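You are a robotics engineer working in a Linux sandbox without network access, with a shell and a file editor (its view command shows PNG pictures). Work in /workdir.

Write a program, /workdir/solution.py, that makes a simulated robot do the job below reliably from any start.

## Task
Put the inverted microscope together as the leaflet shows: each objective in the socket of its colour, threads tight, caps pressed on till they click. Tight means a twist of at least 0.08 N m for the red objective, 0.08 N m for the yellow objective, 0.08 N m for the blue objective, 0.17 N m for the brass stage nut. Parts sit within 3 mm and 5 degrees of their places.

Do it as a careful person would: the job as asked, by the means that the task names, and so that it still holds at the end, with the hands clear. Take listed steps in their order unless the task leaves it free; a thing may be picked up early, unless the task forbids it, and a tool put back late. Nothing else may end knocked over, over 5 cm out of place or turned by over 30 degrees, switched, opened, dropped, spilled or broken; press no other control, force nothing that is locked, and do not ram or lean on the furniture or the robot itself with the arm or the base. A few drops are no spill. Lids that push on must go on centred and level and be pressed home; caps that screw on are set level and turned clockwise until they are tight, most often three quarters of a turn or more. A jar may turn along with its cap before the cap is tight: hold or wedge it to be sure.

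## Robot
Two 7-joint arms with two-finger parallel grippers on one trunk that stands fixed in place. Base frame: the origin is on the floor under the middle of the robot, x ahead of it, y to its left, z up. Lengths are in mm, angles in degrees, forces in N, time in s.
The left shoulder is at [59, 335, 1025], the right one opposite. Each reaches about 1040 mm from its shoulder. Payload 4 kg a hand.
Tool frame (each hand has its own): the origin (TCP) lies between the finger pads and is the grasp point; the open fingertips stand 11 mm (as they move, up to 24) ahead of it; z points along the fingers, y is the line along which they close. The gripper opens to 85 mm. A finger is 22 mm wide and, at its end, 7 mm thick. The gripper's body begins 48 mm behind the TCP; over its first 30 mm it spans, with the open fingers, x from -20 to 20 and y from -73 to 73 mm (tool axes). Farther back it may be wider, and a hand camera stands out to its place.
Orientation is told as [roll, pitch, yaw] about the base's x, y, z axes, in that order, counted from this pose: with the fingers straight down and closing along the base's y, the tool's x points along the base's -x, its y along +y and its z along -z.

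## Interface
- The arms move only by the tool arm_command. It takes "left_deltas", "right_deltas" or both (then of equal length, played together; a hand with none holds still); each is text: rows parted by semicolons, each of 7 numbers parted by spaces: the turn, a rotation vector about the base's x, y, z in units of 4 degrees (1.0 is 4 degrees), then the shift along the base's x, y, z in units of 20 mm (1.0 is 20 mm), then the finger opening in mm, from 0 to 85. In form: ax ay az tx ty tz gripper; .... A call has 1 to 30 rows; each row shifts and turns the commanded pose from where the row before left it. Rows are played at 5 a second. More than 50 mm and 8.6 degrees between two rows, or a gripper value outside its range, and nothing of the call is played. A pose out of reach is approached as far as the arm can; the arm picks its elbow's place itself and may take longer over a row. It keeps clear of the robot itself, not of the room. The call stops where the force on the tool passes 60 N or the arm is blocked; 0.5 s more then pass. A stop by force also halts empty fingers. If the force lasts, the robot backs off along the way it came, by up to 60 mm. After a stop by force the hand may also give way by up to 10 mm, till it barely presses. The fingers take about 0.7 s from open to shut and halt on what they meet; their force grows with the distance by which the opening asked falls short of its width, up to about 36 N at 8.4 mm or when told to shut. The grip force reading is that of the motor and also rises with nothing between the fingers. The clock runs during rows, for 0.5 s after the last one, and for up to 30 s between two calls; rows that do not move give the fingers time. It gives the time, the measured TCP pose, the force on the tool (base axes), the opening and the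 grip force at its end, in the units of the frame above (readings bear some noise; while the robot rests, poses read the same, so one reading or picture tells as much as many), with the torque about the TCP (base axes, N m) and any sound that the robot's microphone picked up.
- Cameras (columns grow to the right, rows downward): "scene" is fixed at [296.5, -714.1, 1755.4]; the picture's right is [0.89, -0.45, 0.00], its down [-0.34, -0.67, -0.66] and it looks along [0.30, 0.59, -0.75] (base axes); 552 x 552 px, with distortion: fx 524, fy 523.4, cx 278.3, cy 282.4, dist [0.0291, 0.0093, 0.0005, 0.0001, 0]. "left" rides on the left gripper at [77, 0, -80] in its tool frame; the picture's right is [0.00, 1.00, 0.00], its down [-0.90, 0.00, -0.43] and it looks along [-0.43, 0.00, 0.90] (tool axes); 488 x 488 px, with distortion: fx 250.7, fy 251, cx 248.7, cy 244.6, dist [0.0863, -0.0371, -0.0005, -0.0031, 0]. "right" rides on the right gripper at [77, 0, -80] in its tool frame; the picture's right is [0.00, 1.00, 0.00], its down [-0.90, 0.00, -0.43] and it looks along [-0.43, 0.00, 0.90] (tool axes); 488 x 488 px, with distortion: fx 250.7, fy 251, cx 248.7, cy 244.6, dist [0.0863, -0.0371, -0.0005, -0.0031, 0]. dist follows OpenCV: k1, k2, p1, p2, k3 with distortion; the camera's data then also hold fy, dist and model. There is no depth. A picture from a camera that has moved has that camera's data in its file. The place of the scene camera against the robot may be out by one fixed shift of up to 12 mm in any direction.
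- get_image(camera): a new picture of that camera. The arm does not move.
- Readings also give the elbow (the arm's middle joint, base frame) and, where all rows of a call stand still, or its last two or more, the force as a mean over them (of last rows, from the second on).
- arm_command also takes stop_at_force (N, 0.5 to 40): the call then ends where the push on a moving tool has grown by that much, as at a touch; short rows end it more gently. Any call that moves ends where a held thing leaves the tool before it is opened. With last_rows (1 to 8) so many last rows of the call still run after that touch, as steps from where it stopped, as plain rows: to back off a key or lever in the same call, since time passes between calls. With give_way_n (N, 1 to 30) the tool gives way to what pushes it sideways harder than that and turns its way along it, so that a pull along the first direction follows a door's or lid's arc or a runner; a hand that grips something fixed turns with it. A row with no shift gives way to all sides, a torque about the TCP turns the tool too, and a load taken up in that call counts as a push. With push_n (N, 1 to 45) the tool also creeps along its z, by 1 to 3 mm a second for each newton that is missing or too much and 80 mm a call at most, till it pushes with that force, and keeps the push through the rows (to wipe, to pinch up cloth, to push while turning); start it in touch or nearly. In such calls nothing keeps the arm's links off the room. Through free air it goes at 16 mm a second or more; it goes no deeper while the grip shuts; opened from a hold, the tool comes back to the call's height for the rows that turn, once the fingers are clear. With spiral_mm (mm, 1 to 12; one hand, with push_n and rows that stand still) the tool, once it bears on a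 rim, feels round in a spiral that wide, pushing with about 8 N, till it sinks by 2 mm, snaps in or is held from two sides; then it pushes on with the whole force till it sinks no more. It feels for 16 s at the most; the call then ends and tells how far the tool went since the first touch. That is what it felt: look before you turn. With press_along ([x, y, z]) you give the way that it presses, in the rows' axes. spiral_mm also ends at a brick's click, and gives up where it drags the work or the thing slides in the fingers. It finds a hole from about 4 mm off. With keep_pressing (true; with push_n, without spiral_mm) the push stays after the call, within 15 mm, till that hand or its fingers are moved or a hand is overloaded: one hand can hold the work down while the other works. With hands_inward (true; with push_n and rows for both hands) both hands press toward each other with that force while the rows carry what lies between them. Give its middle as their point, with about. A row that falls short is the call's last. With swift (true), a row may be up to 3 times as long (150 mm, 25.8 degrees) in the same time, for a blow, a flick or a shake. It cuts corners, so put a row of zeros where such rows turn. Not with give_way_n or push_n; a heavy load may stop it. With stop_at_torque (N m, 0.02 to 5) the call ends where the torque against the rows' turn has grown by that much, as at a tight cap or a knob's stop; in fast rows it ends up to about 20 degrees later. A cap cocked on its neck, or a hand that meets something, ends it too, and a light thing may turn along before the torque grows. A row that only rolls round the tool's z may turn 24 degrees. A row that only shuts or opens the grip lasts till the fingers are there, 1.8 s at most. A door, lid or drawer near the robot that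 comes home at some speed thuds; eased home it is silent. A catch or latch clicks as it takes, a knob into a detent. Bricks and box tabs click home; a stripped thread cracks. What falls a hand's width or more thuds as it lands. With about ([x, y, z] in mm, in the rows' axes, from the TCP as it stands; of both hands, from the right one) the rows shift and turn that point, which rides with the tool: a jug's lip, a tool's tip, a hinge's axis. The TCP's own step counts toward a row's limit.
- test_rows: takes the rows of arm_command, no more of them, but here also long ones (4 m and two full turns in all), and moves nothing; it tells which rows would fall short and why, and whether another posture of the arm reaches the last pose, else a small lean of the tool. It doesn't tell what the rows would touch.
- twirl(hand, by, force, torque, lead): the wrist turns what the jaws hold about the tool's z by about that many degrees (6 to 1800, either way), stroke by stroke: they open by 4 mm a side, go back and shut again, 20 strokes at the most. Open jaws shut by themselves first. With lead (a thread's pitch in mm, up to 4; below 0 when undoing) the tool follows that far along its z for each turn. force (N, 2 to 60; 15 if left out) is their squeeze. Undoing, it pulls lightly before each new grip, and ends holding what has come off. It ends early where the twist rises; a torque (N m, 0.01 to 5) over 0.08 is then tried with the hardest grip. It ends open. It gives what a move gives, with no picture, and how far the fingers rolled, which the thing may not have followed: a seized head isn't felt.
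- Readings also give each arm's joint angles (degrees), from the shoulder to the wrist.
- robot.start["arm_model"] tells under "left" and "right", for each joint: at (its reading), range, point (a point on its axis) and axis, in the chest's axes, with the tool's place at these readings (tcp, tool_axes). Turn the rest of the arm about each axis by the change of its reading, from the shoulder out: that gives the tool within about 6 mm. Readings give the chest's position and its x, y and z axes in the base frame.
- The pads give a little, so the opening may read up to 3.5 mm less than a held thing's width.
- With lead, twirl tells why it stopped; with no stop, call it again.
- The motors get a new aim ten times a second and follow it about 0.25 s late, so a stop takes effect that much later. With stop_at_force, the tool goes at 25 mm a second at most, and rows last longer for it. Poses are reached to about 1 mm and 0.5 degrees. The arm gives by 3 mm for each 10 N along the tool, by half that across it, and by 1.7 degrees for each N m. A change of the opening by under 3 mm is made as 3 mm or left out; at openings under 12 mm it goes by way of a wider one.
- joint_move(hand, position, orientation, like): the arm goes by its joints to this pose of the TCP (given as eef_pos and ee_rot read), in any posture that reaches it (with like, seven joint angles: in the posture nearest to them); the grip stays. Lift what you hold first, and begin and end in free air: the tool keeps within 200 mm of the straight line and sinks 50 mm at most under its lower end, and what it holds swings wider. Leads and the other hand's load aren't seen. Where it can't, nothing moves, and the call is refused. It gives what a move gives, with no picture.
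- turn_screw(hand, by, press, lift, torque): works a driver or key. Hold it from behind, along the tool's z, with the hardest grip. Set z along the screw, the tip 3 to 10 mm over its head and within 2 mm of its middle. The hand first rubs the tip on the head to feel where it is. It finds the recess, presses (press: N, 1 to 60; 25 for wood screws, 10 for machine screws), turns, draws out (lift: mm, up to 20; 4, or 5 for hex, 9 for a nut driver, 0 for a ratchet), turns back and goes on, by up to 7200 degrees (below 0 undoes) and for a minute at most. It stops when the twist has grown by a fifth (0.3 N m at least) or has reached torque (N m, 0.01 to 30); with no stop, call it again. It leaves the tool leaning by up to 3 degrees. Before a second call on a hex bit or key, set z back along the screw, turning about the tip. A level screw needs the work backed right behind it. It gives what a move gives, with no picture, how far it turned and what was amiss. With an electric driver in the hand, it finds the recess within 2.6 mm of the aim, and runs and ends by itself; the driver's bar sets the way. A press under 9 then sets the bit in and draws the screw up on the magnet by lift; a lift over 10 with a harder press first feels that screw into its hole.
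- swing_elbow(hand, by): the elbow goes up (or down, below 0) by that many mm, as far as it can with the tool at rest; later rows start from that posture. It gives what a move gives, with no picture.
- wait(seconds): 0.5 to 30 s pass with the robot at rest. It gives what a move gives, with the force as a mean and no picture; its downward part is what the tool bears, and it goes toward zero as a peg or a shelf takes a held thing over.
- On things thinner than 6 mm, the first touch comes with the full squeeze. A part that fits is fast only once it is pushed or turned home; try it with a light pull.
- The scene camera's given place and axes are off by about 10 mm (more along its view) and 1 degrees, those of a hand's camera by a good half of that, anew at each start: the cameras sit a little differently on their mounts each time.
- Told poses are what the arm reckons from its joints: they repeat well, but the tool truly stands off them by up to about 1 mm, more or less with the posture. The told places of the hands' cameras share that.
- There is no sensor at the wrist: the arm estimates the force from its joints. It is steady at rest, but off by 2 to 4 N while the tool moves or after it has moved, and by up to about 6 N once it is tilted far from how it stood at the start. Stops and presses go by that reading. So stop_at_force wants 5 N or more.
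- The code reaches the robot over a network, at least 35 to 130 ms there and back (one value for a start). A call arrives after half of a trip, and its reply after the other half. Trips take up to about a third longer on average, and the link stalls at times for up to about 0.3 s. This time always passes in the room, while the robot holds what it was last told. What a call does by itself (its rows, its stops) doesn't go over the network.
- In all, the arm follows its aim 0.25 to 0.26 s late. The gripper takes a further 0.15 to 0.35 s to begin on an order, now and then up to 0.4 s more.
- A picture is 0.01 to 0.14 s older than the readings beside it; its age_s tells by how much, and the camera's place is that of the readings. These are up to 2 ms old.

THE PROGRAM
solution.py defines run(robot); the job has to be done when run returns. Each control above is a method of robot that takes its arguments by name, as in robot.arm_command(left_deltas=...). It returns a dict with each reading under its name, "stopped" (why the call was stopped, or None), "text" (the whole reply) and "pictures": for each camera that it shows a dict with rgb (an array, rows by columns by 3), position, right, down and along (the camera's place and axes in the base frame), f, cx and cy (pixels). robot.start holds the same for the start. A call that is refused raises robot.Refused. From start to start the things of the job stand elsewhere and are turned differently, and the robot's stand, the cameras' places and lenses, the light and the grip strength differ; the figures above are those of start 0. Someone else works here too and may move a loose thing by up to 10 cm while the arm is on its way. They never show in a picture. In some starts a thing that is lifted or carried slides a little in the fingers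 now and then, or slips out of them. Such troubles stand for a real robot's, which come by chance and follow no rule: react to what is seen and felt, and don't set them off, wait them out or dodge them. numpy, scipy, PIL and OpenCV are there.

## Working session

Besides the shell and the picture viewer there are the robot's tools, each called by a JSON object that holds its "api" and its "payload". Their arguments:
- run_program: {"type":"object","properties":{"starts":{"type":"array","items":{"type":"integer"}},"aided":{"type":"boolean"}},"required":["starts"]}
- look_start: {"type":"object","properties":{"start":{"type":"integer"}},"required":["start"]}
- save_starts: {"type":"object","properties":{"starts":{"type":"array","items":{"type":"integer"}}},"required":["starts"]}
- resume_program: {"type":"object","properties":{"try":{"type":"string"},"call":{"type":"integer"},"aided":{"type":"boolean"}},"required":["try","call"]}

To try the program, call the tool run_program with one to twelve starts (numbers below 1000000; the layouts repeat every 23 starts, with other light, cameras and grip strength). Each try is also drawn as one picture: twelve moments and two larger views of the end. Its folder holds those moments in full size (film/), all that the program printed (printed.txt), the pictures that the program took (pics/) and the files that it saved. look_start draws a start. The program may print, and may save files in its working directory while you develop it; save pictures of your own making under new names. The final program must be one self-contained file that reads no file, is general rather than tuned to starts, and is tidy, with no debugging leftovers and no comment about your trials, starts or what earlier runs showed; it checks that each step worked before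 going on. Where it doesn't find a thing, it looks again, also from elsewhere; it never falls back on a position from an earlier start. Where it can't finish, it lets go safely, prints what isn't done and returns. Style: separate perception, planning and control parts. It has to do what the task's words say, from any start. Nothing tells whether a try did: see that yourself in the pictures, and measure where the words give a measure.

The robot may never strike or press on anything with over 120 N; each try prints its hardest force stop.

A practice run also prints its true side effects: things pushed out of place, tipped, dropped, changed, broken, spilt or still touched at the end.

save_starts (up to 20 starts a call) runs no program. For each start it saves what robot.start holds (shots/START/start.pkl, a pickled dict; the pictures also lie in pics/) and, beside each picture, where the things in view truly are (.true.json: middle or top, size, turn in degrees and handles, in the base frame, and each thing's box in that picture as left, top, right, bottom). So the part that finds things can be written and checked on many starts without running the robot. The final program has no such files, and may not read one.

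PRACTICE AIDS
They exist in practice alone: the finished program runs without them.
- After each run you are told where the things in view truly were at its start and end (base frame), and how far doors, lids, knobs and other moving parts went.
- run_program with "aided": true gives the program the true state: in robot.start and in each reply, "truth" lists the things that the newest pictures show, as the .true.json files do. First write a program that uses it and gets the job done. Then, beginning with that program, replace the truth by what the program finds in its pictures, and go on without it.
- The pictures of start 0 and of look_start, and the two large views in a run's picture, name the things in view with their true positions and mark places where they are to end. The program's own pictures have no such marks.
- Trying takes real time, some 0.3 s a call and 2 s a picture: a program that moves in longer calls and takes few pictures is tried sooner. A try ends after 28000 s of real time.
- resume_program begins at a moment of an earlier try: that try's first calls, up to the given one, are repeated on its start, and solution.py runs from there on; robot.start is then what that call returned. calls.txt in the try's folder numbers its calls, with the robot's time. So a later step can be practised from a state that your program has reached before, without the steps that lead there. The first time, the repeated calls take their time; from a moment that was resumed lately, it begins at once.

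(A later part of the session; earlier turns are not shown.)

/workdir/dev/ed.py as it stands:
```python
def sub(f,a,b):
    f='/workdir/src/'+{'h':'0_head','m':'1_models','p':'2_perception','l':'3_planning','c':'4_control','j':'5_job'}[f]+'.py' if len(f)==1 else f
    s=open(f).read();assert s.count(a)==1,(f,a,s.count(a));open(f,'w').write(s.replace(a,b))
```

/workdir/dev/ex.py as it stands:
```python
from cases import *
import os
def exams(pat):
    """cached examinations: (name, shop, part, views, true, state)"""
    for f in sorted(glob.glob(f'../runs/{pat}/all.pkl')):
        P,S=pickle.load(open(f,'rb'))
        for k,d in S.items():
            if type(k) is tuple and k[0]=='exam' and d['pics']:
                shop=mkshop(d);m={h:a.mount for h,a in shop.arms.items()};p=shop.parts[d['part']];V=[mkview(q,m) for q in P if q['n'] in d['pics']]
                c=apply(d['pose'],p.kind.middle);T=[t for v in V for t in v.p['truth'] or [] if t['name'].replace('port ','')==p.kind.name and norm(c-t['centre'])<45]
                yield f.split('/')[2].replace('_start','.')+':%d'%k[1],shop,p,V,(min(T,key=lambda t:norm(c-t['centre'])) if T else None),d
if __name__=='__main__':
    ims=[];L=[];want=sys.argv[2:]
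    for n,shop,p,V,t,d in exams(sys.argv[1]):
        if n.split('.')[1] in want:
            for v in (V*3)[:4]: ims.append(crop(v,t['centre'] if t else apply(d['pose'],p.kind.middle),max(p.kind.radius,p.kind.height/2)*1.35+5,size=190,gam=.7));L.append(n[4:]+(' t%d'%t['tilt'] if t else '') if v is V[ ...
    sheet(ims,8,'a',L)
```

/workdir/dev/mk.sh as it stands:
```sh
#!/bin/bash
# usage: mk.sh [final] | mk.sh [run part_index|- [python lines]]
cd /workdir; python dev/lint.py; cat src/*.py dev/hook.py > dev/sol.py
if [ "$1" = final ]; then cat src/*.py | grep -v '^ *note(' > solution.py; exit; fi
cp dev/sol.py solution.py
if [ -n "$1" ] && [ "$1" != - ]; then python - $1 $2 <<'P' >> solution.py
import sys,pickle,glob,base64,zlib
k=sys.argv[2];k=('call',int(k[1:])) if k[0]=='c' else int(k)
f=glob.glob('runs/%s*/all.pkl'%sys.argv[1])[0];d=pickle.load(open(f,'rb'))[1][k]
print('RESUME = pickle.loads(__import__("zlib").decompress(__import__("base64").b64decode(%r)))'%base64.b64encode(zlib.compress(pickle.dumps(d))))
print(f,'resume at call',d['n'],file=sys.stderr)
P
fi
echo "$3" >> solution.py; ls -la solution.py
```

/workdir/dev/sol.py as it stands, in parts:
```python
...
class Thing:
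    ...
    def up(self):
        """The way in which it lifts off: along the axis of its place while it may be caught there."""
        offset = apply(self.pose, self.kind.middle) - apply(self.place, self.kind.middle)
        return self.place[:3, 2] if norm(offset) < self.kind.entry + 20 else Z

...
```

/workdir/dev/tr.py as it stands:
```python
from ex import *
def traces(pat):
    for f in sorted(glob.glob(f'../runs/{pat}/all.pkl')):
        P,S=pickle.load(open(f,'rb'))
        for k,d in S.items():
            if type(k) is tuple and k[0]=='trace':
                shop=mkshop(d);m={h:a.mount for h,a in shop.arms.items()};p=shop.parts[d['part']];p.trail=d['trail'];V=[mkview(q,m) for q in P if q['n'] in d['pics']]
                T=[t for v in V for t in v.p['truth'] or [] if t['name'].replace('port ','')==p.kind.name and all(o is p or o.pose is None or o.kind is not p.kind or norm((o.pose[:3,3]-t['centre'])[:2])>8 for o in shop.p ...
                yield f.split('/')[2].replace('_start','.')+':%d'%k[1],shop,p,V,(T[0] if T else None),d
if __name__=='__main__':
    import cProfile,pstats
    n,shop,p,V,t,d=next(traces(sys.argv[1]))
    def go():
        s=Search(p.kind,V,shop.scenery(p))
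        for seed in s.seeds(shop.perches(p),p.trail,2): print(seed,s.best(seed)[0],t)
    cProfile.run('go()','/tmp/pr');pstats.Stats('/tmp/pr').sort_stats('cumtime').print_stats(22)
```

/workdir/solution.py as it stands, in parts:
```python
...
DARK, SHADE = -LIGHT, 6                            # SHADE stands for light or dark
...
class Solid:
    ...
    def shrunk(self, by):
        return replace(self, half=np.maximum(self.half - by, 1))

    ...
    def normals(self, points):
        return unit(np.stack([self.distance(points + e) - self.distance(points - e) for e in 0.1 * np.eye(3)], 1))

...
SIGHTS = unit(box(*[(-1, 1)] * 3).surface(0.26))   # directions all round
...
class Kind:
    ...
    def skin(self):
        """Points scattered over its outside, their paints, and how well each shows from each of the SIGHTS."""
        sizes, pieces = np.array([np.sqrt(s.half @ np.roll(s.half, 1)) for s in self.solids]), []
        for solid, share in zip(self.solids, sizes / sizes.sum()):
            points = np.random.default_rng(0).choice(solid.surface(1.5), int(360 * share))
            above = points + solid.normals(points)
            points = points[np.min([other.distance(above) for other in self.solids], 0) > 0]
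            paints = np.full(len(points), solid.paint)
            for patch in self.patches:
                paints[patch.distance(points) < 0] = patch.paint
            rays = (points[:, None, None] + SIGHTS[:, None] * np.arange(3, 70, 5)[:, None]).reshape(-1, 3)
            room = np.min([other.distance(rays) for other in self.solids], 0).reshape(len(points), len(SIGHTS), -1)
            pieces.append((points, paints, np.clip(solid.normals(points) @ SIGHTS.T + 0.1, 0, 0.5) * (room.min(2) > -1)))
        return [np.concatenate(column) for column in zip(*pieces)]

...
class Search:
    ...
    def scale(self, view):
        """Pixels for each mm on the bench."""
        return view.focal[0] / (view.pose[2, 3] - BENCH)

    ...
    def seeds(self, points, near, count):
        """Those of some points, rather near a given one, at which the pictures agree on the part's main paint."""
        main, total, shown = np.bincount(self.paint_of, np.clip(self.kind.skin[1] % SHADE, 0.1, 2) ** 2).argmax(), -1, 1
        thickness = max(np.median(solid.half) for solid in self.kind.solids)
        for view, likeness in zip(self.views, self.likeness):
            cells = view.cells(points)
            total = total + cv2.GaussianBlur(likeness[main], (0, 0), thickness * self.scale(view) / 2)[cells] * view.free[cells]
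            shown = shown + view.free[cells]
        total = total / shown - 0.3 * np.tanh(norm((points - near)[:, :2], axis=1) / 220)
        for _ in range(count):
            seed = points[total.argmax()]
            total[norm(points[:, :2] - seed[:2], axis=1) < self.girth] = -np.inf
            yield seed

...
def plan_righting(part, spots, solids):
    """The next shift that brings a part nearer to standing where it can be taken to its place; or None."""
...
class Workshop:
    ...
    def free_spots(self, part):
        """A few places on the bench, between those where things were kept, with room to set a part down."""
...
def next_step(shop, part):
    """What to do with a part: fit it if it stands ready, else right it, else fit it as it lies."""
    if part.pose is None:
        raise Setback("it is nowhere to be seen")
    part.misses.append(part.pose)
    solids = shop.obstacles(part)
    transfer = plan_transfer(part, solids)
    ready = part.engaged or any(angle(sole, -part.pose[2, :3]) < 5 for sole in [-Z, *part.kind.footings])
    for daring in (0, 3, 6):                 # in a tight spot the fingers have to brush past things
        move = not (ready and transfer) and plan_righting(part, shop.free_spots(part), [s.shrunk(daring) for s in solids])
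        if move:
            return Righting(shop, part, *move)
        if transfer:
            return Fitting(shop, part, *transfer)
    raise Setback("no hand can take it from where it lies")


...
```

```bash
cd /workdir/dev && PYTHONPATH=. python - <<'E'
from ed import sub
sub('m','''            pieces.append((points, paints, np.clip(solid.normals(points) @ SIGHTS.T + 0.1, 0, 0.5) * (room.min(2) > -1)))
''','''            facing = np.clip(solid.normals(points) @ SIGHTS.T + 0.1, 0, 0.5)
            pieces.append((points, paints, facing * (room.min(2) > -1)))
''')
sub('p','''        main, total, shown = np.bincount(self.paint_of, np.clip(self.kind.skin[1] % SHADE, 0.1, 2) ** 2).argmax(), -1, 1
        thickness = max(np.median(solid.half) for solid in self.kind.solids)
        for view, likeness in zip(self.views, self.likeness):
            cells = view.cells(points)
            total = total + cv2.GaussianBlur(likeness[main], (0, 0), thickness * self.scale(view) / 2)[cells] * view.free[cells]
            shown = shown + view.free[cells]
''','''        main = np.bincount(self.paint_of, np.clip(self.kind.skin[1] % SHADE, 0.1, 2) ** 2).argmax()
        thickness, total, shown = max(np.median(solid.half) for solid in self.kind.solids), -1, 1
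        for view, likeness in zip(self.views, self.likeness):
            cells = view.cells(points)
            blurred = cv2.GaussianBlur(likeness[main], (0, 0), thickness * self.scale(view) / 2)
            total, shown = total + blurred[cells] * view.free[cells], shown + view.free[cells]
''')
sub('j','''        move = not (ready and transfer) and plan_righting(part, shop.free_spots(part), [s.shrunk(daring) for s in solids])
''','''        shrunk = [solid.shrunk(daring) for solid in solids]
        move = not (ready and transfer) and plan_righting(part, shop.free_spots(part), shrunk)
''')
E
./mk.sh final; cd ..; awk 'length>120{print FILENAME": "FNR}' solution.py; grep -n "note" solution.py; python -c "import solution"; wc solution.py
```

```text
  2060  13222 104730 solution.py
```

{"api": "run_program", "payload": {"starts": [58,60,61,62,63,64]}}

```text
start 58: the program ran to its end; ended at 1442 s after 600 calls; force stops 0; side effects: none; picture: runs/031_start58/film.png
truly, at the start (base frame, mm): stage plate middle [581.0, 435.0, 925.0], turned -77.0 degrees; blue dish ring middle [677.0, 629.0, 908.0], turned -84.0 degrees; pink culture dish middle [681.0, 515.0, 906.0], turned -63.0 degrees; binocular head middle [589.0, 18.0, 941.0], turned -82.0 degrees; eyepiece middle [692.0, -114.0, 926.0], turned -102.0 degrees; eyepiece middle [614.0, -173.0, 926.0], turned -76.0 degrees; lamp pillar middle [726.0, 4.0, 994.0], turned -82.0 degrees; condenser middle [771.0, -141.0, 928.0], turned -106.0 degrees; green filter middle [630.0, -272.0, 906.0], turned -66.0 degrees; red objective middle [462.0, 405.0, 923.0], turned -73.0 degrees; yellow objective middle [476.0, 357.0, 927.0], turned -73.0 degrees; blue objective middle [447.0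, 452.0, 931.0], turned -73.0 degrees; black socket stopper middle [491.0, 309.0, 916.0], turned -73.0 degrees; brass stage nut middle [557.0, 586.0, 908.0], turned -109.0 degrees; brass stage nut middle [493.0, 617.0, 908.0], turned -67.0 degrees; grey eyecup middle [549.0, -198.0, 908.0], turned -79.0 degrees
truly, at the end (base frame, mm): stage plate middle [666.0, 195.0, 1039.0], turned -82.0 degrees; blue dish ring middle [666.0, 195.0, 1039.0], turned -114.0 degrees; pink culture dish middle [666.0, 194.0, 1049.0], turned -84.0 degrees; binocular head middle [511.0, 173.0, 1037.0], turned -81.0 degrees; eyepiece middle [472.0, 198.0, 1071.0], turned -82.0 degrees; eyepiece middle [482.0, 136.0, 1071.0], turned -69.0 degrees; lamp pillar middle [709.0, 201.0, 1054.0], turned -82.0 degrees; condenser middle [664.0, 195.0, 1133.0], turned -97.0 degrees; black socket stopper middle [601.0, 186.0, 982.0], turned -73.0 degrees; brass stage nut middle [656.0, 264.0, 1044.0], turned -133.0 degrees; brass stage nut middle [676.0, 126.0, 1044.0], turned -70.0 degrees; grey eyecup middle [454.0, 195.0, 1092.0], turned -89.0 degrees; grey eyecup middle [464.0, 133.0, 1092.0], turned -75.0 degrees; red port cap middle [537.0, 177.0, 1056.0], turned -81.0 degrees; lamp house middle [664.0, 195.0, 1181.0], turned -59.0 degrees; lens holder middle [469.0, 381.0, 905.0], turned -73.0 degrees
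The microscope is assembled.

start 60: the program ran to its end; ended at 1584 s after 676 calls; force stops 0; side effects: none; picture: runs/031_start60/film.png
truly, at the start (base frame, mm): stage plate middle [714.0, -115.0, 925.0], turned -123.0 degrees; blue dish ring middle [888.0, -28.0, 908.0], turned -128.0 degrees; pink culture dish middle [817.0, -170.0, 906.0], turned -123.0 degrees; binocular head middle [393.0, -386.0, 941.0], turned -115.0 degrees; eyepiece middle [357.0, -506.0, 926.0], turned -132.0 degrees; eyepiece middle [322.0, -552.0, 926.0], turned -142.0 degrees; lamp pillar middle [583.0, -546.0, 994.0], turned -93.0 degrees; condenser middle [437.0, -585.0, 928.0], turned -99.0 degrees; green filter middle [321.0, -688.0, 906.0], turned -115.0 degrees; red objective middle [613.0, -59.0, 923.0], turned -134.0 degrees; yellow objective middle [578.0, -95.0, 927.0], turned -134.0 degrees; blue objective middle [648.0, -24.0, 931.0], turned -134.0 degrees; black socket stopper middle [543.0, -131.0, 916.0], turned -134.0 degrees; brass stage nut middle [662.0, 46.0, 908.0], turned -150.0 degrees; brass stage nut middle [703.0, 25.0, 908.0], turned -125.0 degrees; grey eyecup middle [285.0, -600.0, 908.0], turned -103.0 degrees
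truly, at the end (base frame, mm): stage plate middle [618.0, -328.0, 1039.0], turned -127.0 degrees; blue dish ring middle [618.0, -327.0, 1039.0], turned -139.0 degrees; pink culture dish middle [618.0, -327.0, 1049.0], turned -123.0 degrees; binocular head middle [492.0, -235.0, 1037.0], turned -127.0 degrees; eyepiece middle [446.0, -239.0, 1071.0], turned -140.0 degrees; eyepiece middle [483.0, -189.0, 1071.0], turned -139.0 degrees; lamp pillar middle [652.0, -354.0, 1054.0], turned -127.0 degrees; condenser middle [616.0, -327.0, 1133.0], turned -79.0 degrees; black socket stopper middle [565.0, -289.0, 982.0], turned -175.0 degrees; brass stage nut middle [576.0, -384.0, 1044.0], turned -166.0 degrees; brass stage nut middle [659.0, -272.0, 1044.0], turned -140.0 degrees; grey eyecup middle [469.0, -179.0, 1092.0], turned -55.0 degrees; grey eyecup middle [432.0, -228.0, 1092.0], turned 155.0 degrees; red port cap middle [513.0, -251.0, 1056.0], turned 143.0 degrees; lamp house middle [616.0, -327.0, 1181.0], turned -108.0 degrees; pillar holder middle [607.0, -547.0, 927.0], turned -93.0 degrees
The microscope is assembled.

start 61: the program ran to its end; ended at 1616 s after 705 calls; force stops 0; side effects: none; picture: runs/031_start61/film.png
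truly, at the start (base frame, mm): stage plate middle [704.0, 182.0, 925.0], turned -107.0 degrees; blue dish ring middle [740.0, 379.0, 908.0], turned -95.0 degrees; pink culture dish middle [824.0, 128.0, 906.0], turned -98.0 degrees; binocular head middle [500.0, -180.0, 941.0], turned -97.0 degrees; eyepiece middle [542.0, -320.0, 926.0], turned -124.0 degrees; eyepiece middle [533.0, -389.0, 926.0], turned -102.0 degrees; lamp pillar middle [665.0, -235.0, 994.0], turned -99.0 degrees; condenser middle [638.0, -333.0, 928.0], turned -124.0 degrees; green filter middle [582.0, -422.0, 906.0], turned -75.0 degrees; red objective middle [591.0, 269.0, 923.0], turned -93.0 degrees; yellow objective middle [588.0, 219.0, 927.0], turned -93.0 degrees; blue objective middle [593.0, 319.0, 931.0], turned -93.0 degrees; black socket stopper middle [586.0, 169.0, 916.0], turned -93.0 degrees; brass stage nut middle [592.0, 378.0, 908.0], turned -98.0 degrees; brass stage nut middle [655.0, 399.0, 908.0], turned -120.0 degrees; grey eyecup middle [451.0, -371.0, 908.0], turned -97.0 degrees
truly, at the end (base frame, mm): stage plate middle [695.0, -40.0, 1039.0], turned -101.0 degrees; blue dish ring middle [695.0, -40.0, 1039.0], turned -115.0 degrees; pink culture dish middle [695.0, -39.0, 1049.0], turned -109.0 degrees; binocular head middle [542.0, -9.0, 1037.0], turned -101.0 degrees; eyepiece middle [501.0, -33.0, 1071.0], turned -103.0 degrees; eyepiece middle [513.0, 28.0, 1071.0], turned -85.0 degrees; lamp pillar middle [737.0, -47.0, 1054.0], turned -101.0 degrees; condenser middle [693.0, -39.0, 1133.0], turned -114.0 degrees; red objective middle [669.0, 0.0, 989.0], turned -69.0 degrees; blue objective middle [656.0, -65.0, 997.0], turned -81.0 degrees;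 black socket stopper middle [630.0, -26.0, 982.0], turned -103.0 degrees; brass stage nut middle [708.0, 30.0, 1044.0], turned -165.0 degrees; brass stage nut middle [681.0, -108.0, 1044.0], turned -119.0 degrees; grey eyecup middle [496.0, 31.0, 1092.0], turned -82.0 degrees; grey eyecup middle [484.0, -29.0, 1092.0], turned -96.0 degrees; red port cap middle [568.0, -14.0, 1056.0], turned -72.0 degrees
The microscope is assembled.

start 62: the program ran to its end; ended at 1918 s after 804 calls; force stops 0; side effects: none; picture: runs/031_start62/film.png
truly, at the start (base frame, mm): stage plate middle [627.0, 366.0, 925.0], turned -92.0 degrees; blue dish ring middle [615.0, 596.0, 908.0], turned -58.0 degrees; pink culture dish middle [749.0, 423.0, 906.0], turned -74.0 degrees; binocular head middle [611.0, -20.0, 941.0], turned -91.0 degrees; eyepiece middle [697.0, -194.0, 926.0], turned -84.0 degrees; eyepiece middle [641.0, -151.0, 926.0], turned -96.0 degrees; lamp pillar middle [754.0, -52.0, 994.0], turned -80.0 degrees; condenser middle [776.0, -162.0, 928.0], turned -96.0 degrees; green filter middle [602.0, -234.0, 906.0], turned -106.0 degrees; red objective middle [498.0, 387.0, 923.0], turned -80.0 degrees; yellow objective middle [507.0, 337.0, 927.0], turned -80.0 degrees; blue objective middle [489.0, 436.0, 931.0], turned -80.0 degrees; black socket stopper middle [516.0, 288.0, 916.0], turned -80.0 degrees; brass stage nut middle [482.0, 569.0, 908.0], turned -97.0 degrees; brass stage nut middle [488.0, 507.0, 908.0], turned -70.0 degrees; grey eyecup middle [529.0, -227.0, 908.0], turned -82.0 degrees
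truly, at the end (base frame, mm): stage plate middle [683.0, 155.0, 1039.0], turned -86.0 degrees; blue dish ring middle [683.0, 156.0, 1039.0], turned 34.0 degrees; pink culture dish middle [682.0, 156.0, 1049.0], turned -94.0 degrees; binocular head middle [528.0, 144.0, 1037.0], turned -86.0 degrees; eyepiece middle [495.0, 110.0, 1071.0], turned -69.0 degrees; eyepiece middle [491.0, 172.0, 1071.0], turned -52.0 degrees; lamp pillar middle [726.0, 159.0, 1054.0], turned -86.0 degrees; condenser middle [682.0, 156.0, 1133.0], turned -85.0 degrees; black socket stopper middle [617.0, 151.0, 982.0], turned -80.0 degrees; brass stage nut middle [678.0, 225.0, 1044.0], turned -110.0 degrees; brass stage nut middle [688.0, 85.0, 1044.0], turned -81.0 degrees; grey eyecup middle [477.0, 109.0, 1092.0], turned -69.0 degrees; grey eyecup middle [473.0, 171.0, 1092.0], turned -49.0 degrees; red port cap middle [554.0, 146.0, 1056.0], turned -75.0 degrees; lamp house middle [681.0, 156.0, 1181.0], turned -68.0 degrees; lens holder middle [503.0, 362.0, 905.0], turned -80.0 degrees
brass stage nut: the left arm was stopped: stopped in row 5 (left hand): the held thing left the tool; the commanded pose is now the measured one
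blue dish ring: the left arm was stopped: stopped in row 12 (left hand): the held thing left the tool; the commanded pose is now the measured one
The microscope is assembled.

start 63: the program ran to its end; ended at 2837 s after 1268 calls; force stops 0; side effects: inv eyecup1 on the floor; picture: runs/031_start63/film.png
truly, at the start (base frame, mm): stage plate middle [654.0, 335.0, 925.0], turned -91.0 degrees; blue dish ring middle [722.0, 497.0, 908.0], turned -90.0 degrees; pink culture dish middle [784.0, 348.0, 906.0], turned -83.0 degrees; binocular head middle [546.0, -123.0, 941.0], turned -65.0 degrees; eyepiece middle [661.0, -123.0, 926.0], turned -127.0 degrees; eyepiece middle [650.0, -251.0, 926.0], turned -104.0 degrees; lamp pillar middle [801.0, -114.0, 994.0], turned -88.0 degrees; condenser middle [714.0, -237.0, 928.0], turned -86.0 degrees; green filter middle [602.0, -312.0, 906.0], turned -78.0 degrees; red objective middle [532.0, 326.0, 923.0], turned -102.0 degrees; yellow objective middle [522.0, 277.0, 927.0], turned -102.0 degrees; blue objective middle [543.0, 375.0, 931.0], turned -102.0 degrees; black socket stopper middle [511.0, 228.0, 916.0], turned -102.0 degrees; brass stage nut middle [512.0, 456.0, 908.0], turned -110.0 degrees; brass stage nut middle [630.0, 508.0, 908.0], turned -54.0 degrees; grey eyecup middle [545.0, -272.0, 908.0], turned -110.0 degrees
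truly, at the end (base frame, mm): stage plate middle [694.0, 82.0, 1039.0], turned -90.0 degrees; blue dish ring middle [693.0, 82.0, 1039.0], turned -121.0 degrees; pink culture dish middle [693.0, 82.0, 1049.0], turned -102.0 degrees; binocular head middle [537.0, 82.0, 1037.0], turned -89.0 degrees; eyepiece middle [501.0, 113.0, 1071.0], turned -4.0 degrees; eyepiece middle [502.0, 50.0, 1071.0], turned -84.0 degrees; lamp pillar middle [801.0, -114.0, 994.0], turned -88.0 degrees; condenser middle [714.0, -237.0, 928.0], turned -86.0 degrees; green filter middle [602.0, -312.0, 906.0], turned -78.0 degrees; red objective middle [660.0, 116.0, 989.0], turned -58.0 degrees; blue objective middle [660.0, 50.0, 997.0], turned -100.0 degrees; black socket stopper middle [627.0, 83.0, 982.0], turned -112.0 degrees; brass stage nut middle [693.0, 153.0, 1044.0], turned -30.0 degrees; brass stage nut middle [693.0, 13.0, 1044.0], turned -68.0 degrees; grey eyecup middle [484.0, 112.0, 1092.0], turned -88.0 degrees; grey eyecup middle [456.0, 11.0, 7.0], turned -18.0 degrees
brass stage nut: the left arm was stopped: stopped in row 4 (left hand): the held thing left the tool; the commanded pose is now the measured one
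brass stage nut: the left arm was stopped: stopped in row 5 (left hand): the held thing left the tool; the commanded pose is now the measured one
eyepiece: the right arm was stopped: stopped in row 12 (right hand): the held thing left the tool; the commanded pose is now the measured one
grey eyecup: the right arm was stopped: stopped in row 26 (right hand): the held thing left the tool; the commanded pose is now the measured one
grey eyecup: it does not click
grey eyecup: it does not click
grey eyecup: it does not click
grey eyecup: it is nowhere to be seen
grey eyecup: it is nowhere to be seen
Giving up: the grey eyecup could not be put in its place
Not done: grey eyecup, lamp pillar, condenser, green filter, lamp house

start 64: the program ran to its end; ended at 1539 s after 663 calls; force stops 0; side effects: none; picture: runs/031_start64/film.png
truly, at the start (base frame, mm): stage plate middle [604.0, 345.0, 925.0], turned -85.0 degrees; blue dish ring middle [679.0, 514.0, 908.0], turned -82.0 degrees; pink culture dish middle [724.0, 367.0, 906.0], turned -67.0 degrees; binocular head middle [527.0, -14.0, 941.0], turned -85.0 degrees; eyepiece middle [607.0, -172.0, 926.0], turned -95.0 degrees; eyepiece middle [602.0, -103.0, 926.0], turned -117.0 degrees; lamp pillar middle [747.0, -51.0, 994.0], turned -66.0 degrees; condenser middle [669.0, -170.0, 928.0], turned -84.0 degrees; green filter middle [593.0, -289.0, 906.0], turned -83.0 degrees; red objective middle [498.0, 425.0, 923.0], turned -87.0 degrees; yellow objective middle [501.0, 375.0, 927.0], turned -87.0 degrees; blue objective middle [495.0, 475.0, 931.0], turned -87.0 degrees; black socket stopper middle [504.0, 325.0, 916.0], turned -87.0 degrees; brass stage nut middle [489.0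, 576.0, 908.0], turned -120.0 degrees; brass stage nut middle [565.0, 549.0, 908.0], turned -84.0 degrees; grey eyecup middle [516.0, -221.0, 908.0], turned -99.0 degrees
truly, at the end (base frame, mm): stage plate middle [676.0, 145.0, 1039.0], turned -86.0 degrees; blue dish ring middle [676.0, 144.0, 1039.0], turned -112.0 degrees; pink culture dish middle [676.0, 144.0, 1049.0], turned -87.0 degrees; binocular head middle [520.0, 135.0, 1037.0], turned -86.0 degrees; lamp pillar middle [719.0, 147.0, 1054.0], turned -86.0 degrees; condenser middle [674.0, 144.0, 1133.0], turned -64.0 degrees; red objective middle [641.0, 175.0, 989.0], turned -42.0 degrees; blue objective middle [645.0, 110.0, 997.0], turned -81.0 degrees; black socket stopper middle [610.0, 140.0, 982.0], turned -107.0 degrees; brass stage nut middle [680.0, 75.0, 1044.0], turned -121.0 degrees; brass stage nut middle [672.0, 214.0, 1044.0], turned -89.0 degrees; grey eyecup middle [470.0, 101.0, 1092.0], turned -77.0 degrees; red port cap middle [547.0, 137.0, 1056.0], turned -68.0 degrees; lamp house middle [674.0, 144.0, 1181.0], turned -53.0 degrees; lens holder middle [500.0, 399.0, 905.0], turned -87.0 degrees; stage rest middle [604.0, 345.0, 907.0], turned -85.0 degrees
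truly, parts that move: lot records drawer slides from 0 (shut) to 400 (open) mm: 0 at the start, 0 to 0 on the way, 0 at the end
The microscope is assembled.
```

```bash
cd /workdir; ls runs/031_start63 | head; ls runs/031_start63/pics | wc -l; grep -n "left the tool" runs/031_start63/calls.txt | head; sed -n 1,5p runs/031_start63/calls.txt | cut -c1-300
```

```text
calls.txt
film
film.png
pics
printed.txt
solution.py
650
1 7.9 s joint_move
2 15.5 s joint_move
3 15.6 s get_image
4 19.8 s arm_command
5 19.8 s get_image
```

View /workdir/runs/031_start63/film.png

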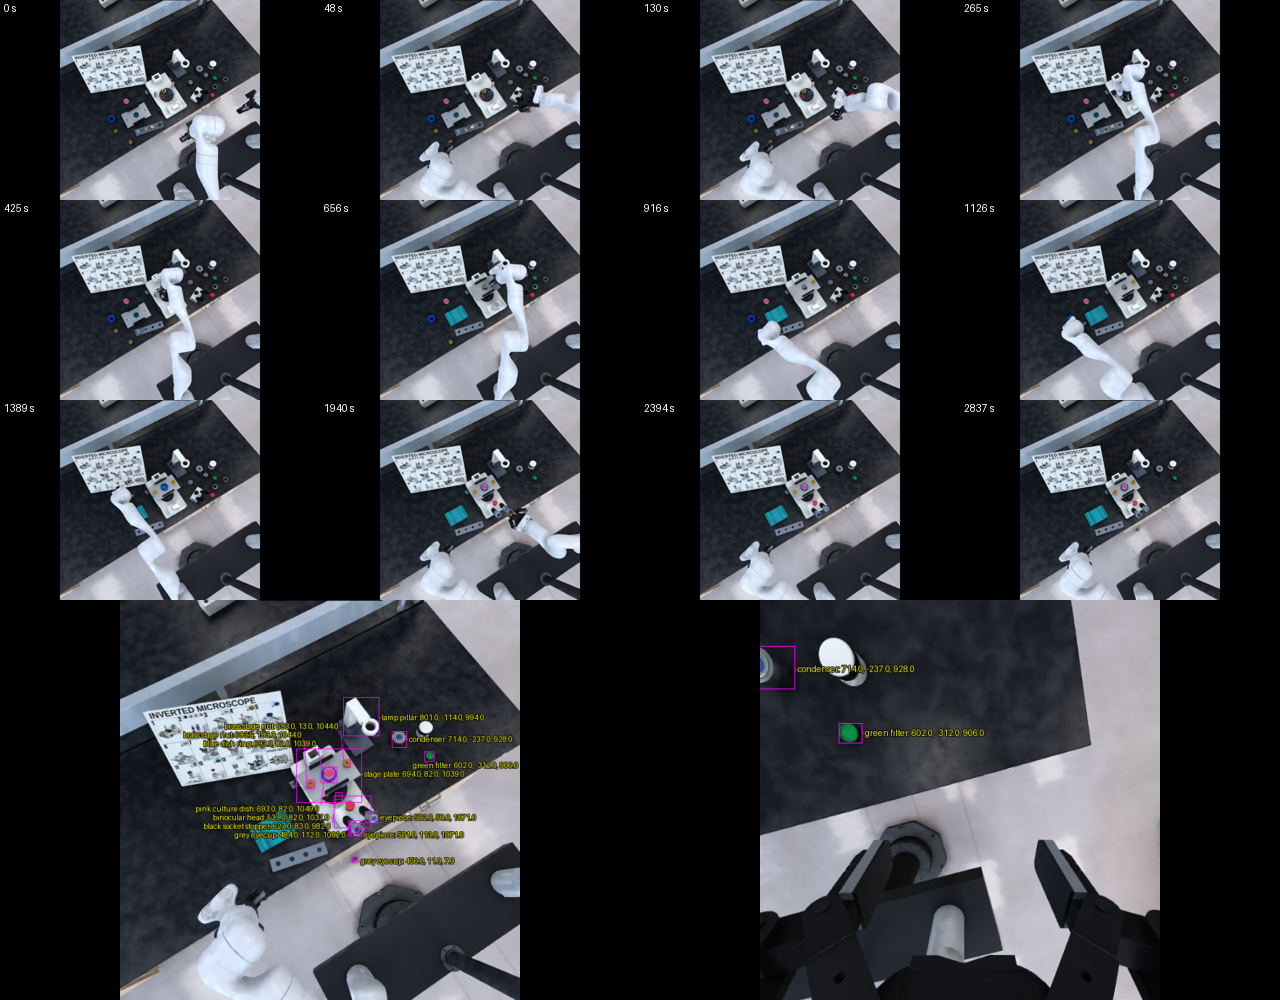

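```bash
cd /workdir/runs/031_start63 && ls pics | head -4; cat pics/$(ls pics | grep json | sed -n 150p) | tr -d ' \n' | cut -c1-500; echo; awk '$2>1750 && $2<2420' calls.txt | awk '{printf "%s:%s%s ", $1, int($2), ($4=="get_image"?"P":"")}' | fold -w 200; cat /workdir/dev/pv.py
```

```text
000_left.json
000_left.png
000_right.json
000_right.png
{"position":[754.3,76.2,1198.0],"right":[-0.3519,-0.936,0.0039],"down":[-0.9318,0.3508,0.094],"along":[-0.0893,0.0295,-0.9956],"f":250.7,"cx":248.7,"cy":244.6,"fy":251.0,"dist":[0.0863,-0.0371,-0.0005,-0.0031,0],"model":"radial","age_s":0.027}

719:1750 720:1751 721:1755 722:1756 723:1757 724:1757P 725:1762 726:1766 727:1766P 728:1768 729:1768P 730:1772 731:1772P 732:1773 733:1775 734:1777 735:1777P 736:1778 737:1785 738:1786 739:1786P 740:1
788 741:1789 742:1790 743:1792 744:1793 745:1794 746:1795 747:1795 748:1797 749:1797 750:1799 751:1803 752:1808 753:1808P 754:1810 755:1810P 756:1814 757:1814P 758:1816 759:1817 760:1820 761:1820P 762
:1821 763:1828 764:1831 765:1831P 766:1832 767:1833 768:1834 769:1837 770:1838 771:1838 772:1840 773:1841 774:1842 775:1842 776:1844 777:1847 778:1847P 779:1850 780:1850P 781:1854 782:1854P 783:1855 7
84:1857 785:1858 786:1858P 787:1860 788:1866 789:1867 790:1868 791:1870 792:1870P 793:1873 794:1873P 795:1876 796:1876P 797:1878 798:1878P 799:1881 800:1884 801:1884P 802:1887 803:1887P 804:1890 805:1
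890P 806:1892 807:1892P 808:1897 809:1903 810:1903P 811:1905 812:1905P 813:1908 814:1908P 815:1911 816:1911P 817:1914 818:1914P 819:1926 820:1926P 821:1927 822:1929 823:1931 824:1931P 825:1933 826:194
0 827:1941 828:1941P 829:1942 830:1943 831:1945 832:1946 833:1947 834:1948 835:1950 836:1951 837:1952 838:1953 839:1954 840:1957 841:1958 842:1960 843:1961 844:1962 845:1963 846:1964 847:1965 848:1966
 849:1968 850:1969 851:1970 852:1971 853:1972 854:1973 855:1974 856:1975 857:1977 858:1978 859:1979 860:1980 861:1981 862:1982 863:1983 864:1984 865:1985 866:1986 867:1988 868:1989 869:1990 870:1992 8
71:1993 872:1994 873:1995 874:1996 875:1997 876:1998 877:1999 878:2000 879:2001 880:2002 881:2003 882:2005 883:2006 884:2008 885:2010 886:2012 887:2013 888:2013P 889:2014 890:2021 891:2023 892:2023P 8
93:2024 894:2025 895:2026 896:2028 897:2029 898:2030 899:2031 900:2032 901:2033 902:2034 903:2036 904:2037 905:2038 906:2039 907:2040 908:2041 909:2042 910:2044 911:2045 912:2046 913:2047 914:2049 915
:2050 916:2051 917:2052 918:2053 919:2054 920:2055 921:2056 922:2057 923:2058 924:2059 925:2060 926:2061 927:2063 928:2064 929:2065 930:2066 931:2067 932:2069 933:2069 934:2070 935:2072 936:2073 937:2
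074 938:2075 939:2076 940:2077 941:2078 942:2079 943:2080 944:2082 945:2082 946:2084 947:2085 948:2088 949:2088P 950:2091 951:2091P 952:2094 953:2094P 954:2096 955:2096P 956:2099 957:2102 958:2102P 95
9:2105 960:2105P 961:2108 962:2108P 963:2110 964:2110P 965:2115 966:2119 967:2119P 968:2122 969:2122P 970:2124 971:2124P 972:2127 973:2127P 974:2130 975:2130P 976:2133 977:2133P 978:2137 979:2137P 980
:2139 981:2139P 982:2141 983:2145 984:2145P 985:2147 986:2147P 987:2150 988:2150P 989:2152 990:2152P 991:2156 992:2156P 993:2158 994:2158P 995:2163 996:2163P 997:2164 998:2164P 999:2168 1000:2174 1001
:2174P 1002:2176 1003:2176P 1004:2179 1005:2179P 1006:2182 1007:2182P 1008:2185 1009:2185P 1010:2196 1011:2197 1012:2199 1013:2200 1014:2200P 1015:2202 1016:2204 1017:2204P 1018:2205 1019:2206 1020:22
07 1021:2209 1022:2210 1023:2228 1024:2229 1025:2230 1026:2230 1027:2232 1028:2233 1029:2235 1030:2236 1031:2238 1032:2239 1033:2240 1034:2240 1035:2242 1036:2243 1037:2244 1038:2245 1039:2246 1040:22
47 1041:2248 1042:2249 1043:2250 1044:2251 1045:2252 1046:2253 1047:2254 1048:2256 1049:2257 1050:2258 1051:2260 1052:2263 1053:2263P 1054:2265 1055:2265P 1056:2268 1057:2268P 1058:2270 1059:2270P 106
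0:2274 1061:2276 1062:2276P 1063:2279 1064:2279P 1065:2282 1066:2282P 1067:2284 1068:2284P 1069:2289 1070:2293 1071:2293P 1072:2296 1073:2296P 1074:2298 1075:2298P 1076:2301 1077:2301P 1078:2304 1079:
2304P 1080:2307 1081:2307P 1082:2311 1083:2311P 1084:2313 1085:2313P 1086:2315 1087:2318 1088:2318P 1089:2321 1090:2321P 1091:2324 1092:2324P 1093:2326 1094:2326P 1095:2329 1096:2329P 1097:2332 1098:2
332P 1099:2336 1100:2336P 1101:2338 1102:2338P 1103:2341 1104:2348 1105:2348P 1106:2350 1107:2350P 1108:2353 1109:2353P 1110:2356 1111:2356P 1112:2359 1113:2359P 1114:2393 1115:2397 1116:2397P 1117:24
00 1118:2400P 1119:2403 1120:2403P 1121:2406 1122:2406P 1123:2409 1124:2409P # pv.py run:n,n run:n ...  whole pictures
from vz import *
ims=[];L=[]
for a in sys.argv[1:]:
    r,ns=a.split(':');P,S=pickle.load(open(f'/workdir/runs/{r}/all.pkl','rb'))
    for n in ns.split(','):
        p=[p for p in P if p['n']>=int(n)][0];ims.append(cv2.resize((255*(p['rgb']/255.)**.8).astype('uint8'),(400,400),interpolation=cv2.INTER_AREA));L.append(r[9:]+':%d'%p['n'])
sheet(ims,min(4,len(ims)),'a',L)
```

```bash
cd /workdir/dev && cat > up.py <<'E'
# up.py RUNDIR call,call,... [crop]  pictures of a final-build run by call number
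import sys,glob,cv2,numpy as np
d='/workdir/runs/'+sys.argv[1]
calls=[int(l.split()[0]) for l in open(d+'/calls.txt') if 'get_image' in l]
F=sorted(f for f in glob.glob(d+'/pics/*.png') if '/000_' not in f)
print(len(calls),len(F),F[:2])
ims=[]
for n in map(int,sys.argv[2].split(',')):
    i=[k for k,c in enumerate(calls) if c>=n][0];im=cv2.imread(F[i])
    if len(sys.argv)>3: im=im[170:430,120:380]
    im=cv2.resize((255*(im/255.)**.8).astype('uint8'),(330,330),interpolation=cv2.INTER_AREA);cv2.putText(im,str(calls[i]),(4,16),0,.5,(0,255,255),1);ims.append(im)
while len(ims)%4: ims.append(0*ims[0])
cv2.imwrite('/workdir/v/a.png',np.vstack([np.hstack(ims[i:i+4]) for i in range(0,len(ims),4)]))
E
python up.py 031_start63 782,786,792,810,814,820,824,828,888,892,1014,1017
```

```text
322 322 ['/workdir/runs/031_start63/pics/005_scene.png', '/workdir/runs/031_start63/pics/007_left.png']
```

View /workdir/v/a.png

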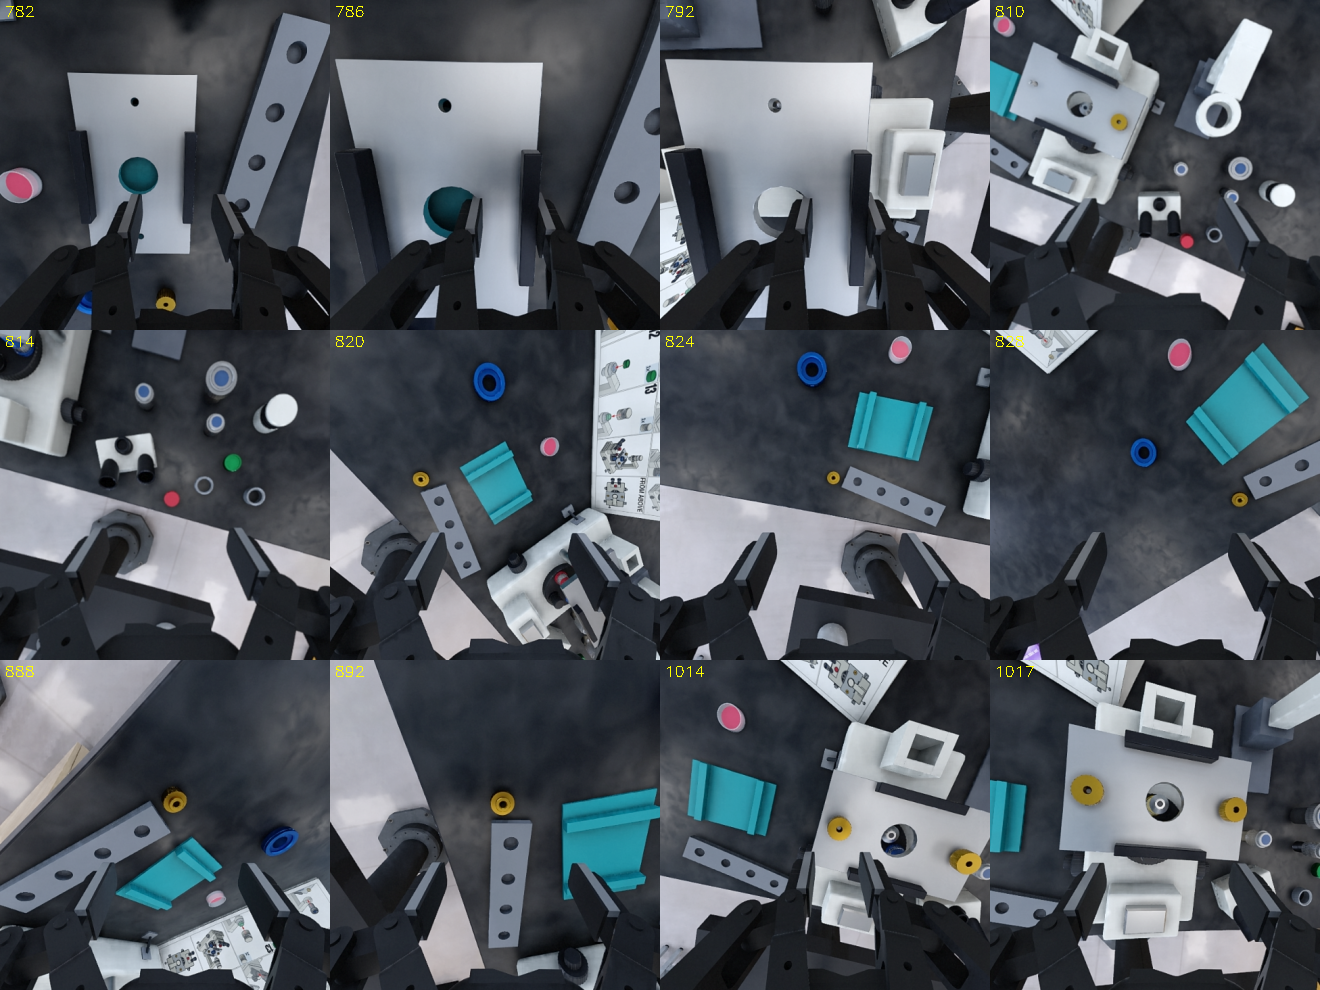

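```bash
cd /workdir/dev && sed -i "s#F=sorted(f for f in glob.glob(d+'/pics/\*.png') if '/000_' not in f)#F=sorted((f for f in glob.glob(d+'/pics/*.png') if '/000_' not in f),key=lambda f:int(f.split('/')[-1].split('_')[0]))#" up.py && python up.py 031_start63 782,786,792,810,814,820,824,828,888,892,1014,1017
```

```text
322 322 ['/workdir/runs/031_start63/pics/005_scene.png', '/workdir/runs/031_start63/pics/007_left.png']
```

View /workdir/v/a.png

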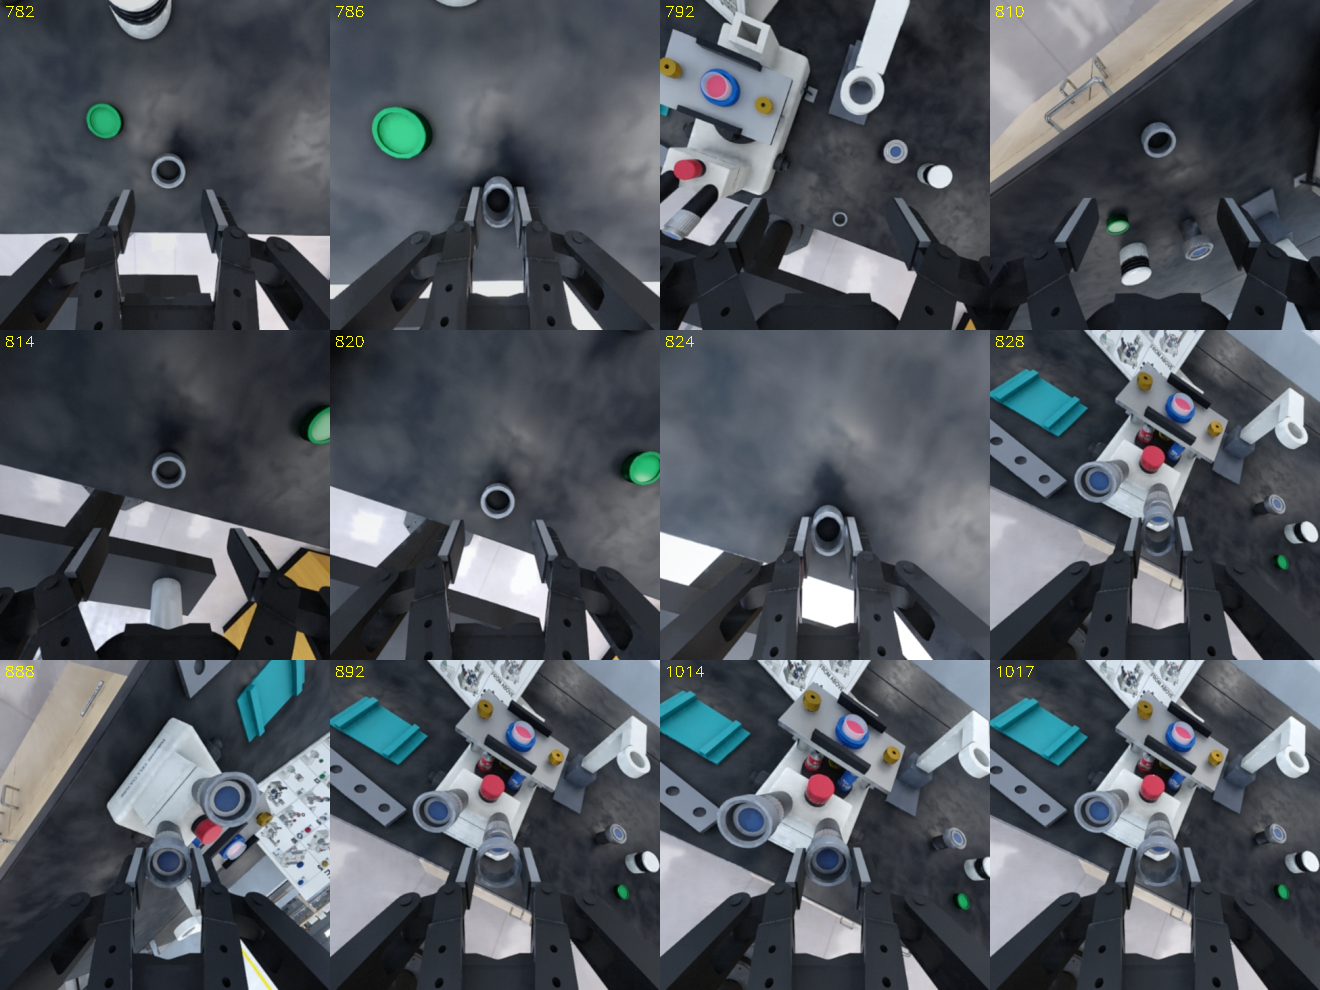

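```bash
cd /workdir/dev && python - <<'E'
import glob,cv2,numpy as np
d='/workdir/runs/031_start63'
ims=[]
for n,(x,y) in ((757,(248,252)),(782,(249,253)),(810,(249,207)),(812,(249,230)),(814,(249,207)),(816,(249,230)),(818,(249,207)),(820,(248,252))):
    im=cv2.imread(glob.glob(d+'/pics/%d_*.png'%(n+2))[0]);im=im[y-45:y+45,x-45:x+45]
    im=cv2.resize((255*(im/255.)**.8).astype('uint8'),(300,300),interpolation=cv2.INTER_CUBIC);cv2.putText(im,str(n),(4,16),0,.5,(0,255,255),1);ims.append(im)
cv2.imwrite('/workdir/v/a.png',np.vstack([np.hstack(ims[i:i+4]) for i in range(0,len(ims),4)]))
E
cat cs.py; cat b3.py
```

```text
from ex import *
def case(f):
    n,d,P,t=pickle.load(open(f if f.endswith('pkl') else glob.glob('case/?_*_%s.pkl'%f)[0],'rb'))
    shop=mkshop(d);m={h:a.mount for h,a in shop.arms.items()};return n[1:],shop,shop.parts[d['part']],[mkview(q,m) for q in P],t,d
def allcases(w,i): return (case(f) for f in sorted(glob.glob('case/%s_%d_*.pkl'%(w,i))))
def centre(K,q): return apply(q,(K.hull.max(0)+K.hull.min(0))/2)
if __name__=='__main__':
    ims=[];L=[];k=int(sys.argv[1]);z=float(sys.argv[2])
    for a in sys.argv[3:]:
        n,shop,p,V,t,d=case(a)
        for j,v in enumerate((V[::2]+V[1::2])[:k]): ims.append(crop(v,t['centre'] if t else apply(d['pose'],p.kind.middle),max(p.kind.radius,p.kind.height/2)*z,size=200,gam=.75));L.append(n[3:]+(' t%d'%t['tilt'] if t else '') if j==0 else '')
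    sheet(ims,6,'a',L)
from tr import *
import os
# cache exam/trace cases of runs as one small file each
os.makedirs('case',exist_ok=True)
def strip(d,w): return dict(d,album=d.get('album',[]) if w=='t' else [],things=[(a,b,[]) for a,b,c in d['things']])
for r in sorted(glob.glob('../runs/%s*'%sys.argv[1])):
    r=r.split('/')[-1]
    for w,src in (('e',exams),('t',traces)):
        for n,shop,p,V,t,d in src(r): pickle.dump((n,strip(d,w),[v.p for v in V],t),open('case/%s_%d_%s.pkl'%(w,d['part'],n[1:]),'wb'))Traceback (most recent call last):
  File "<stdin>", line 5, in <module>
IndexError: list index out of range
```

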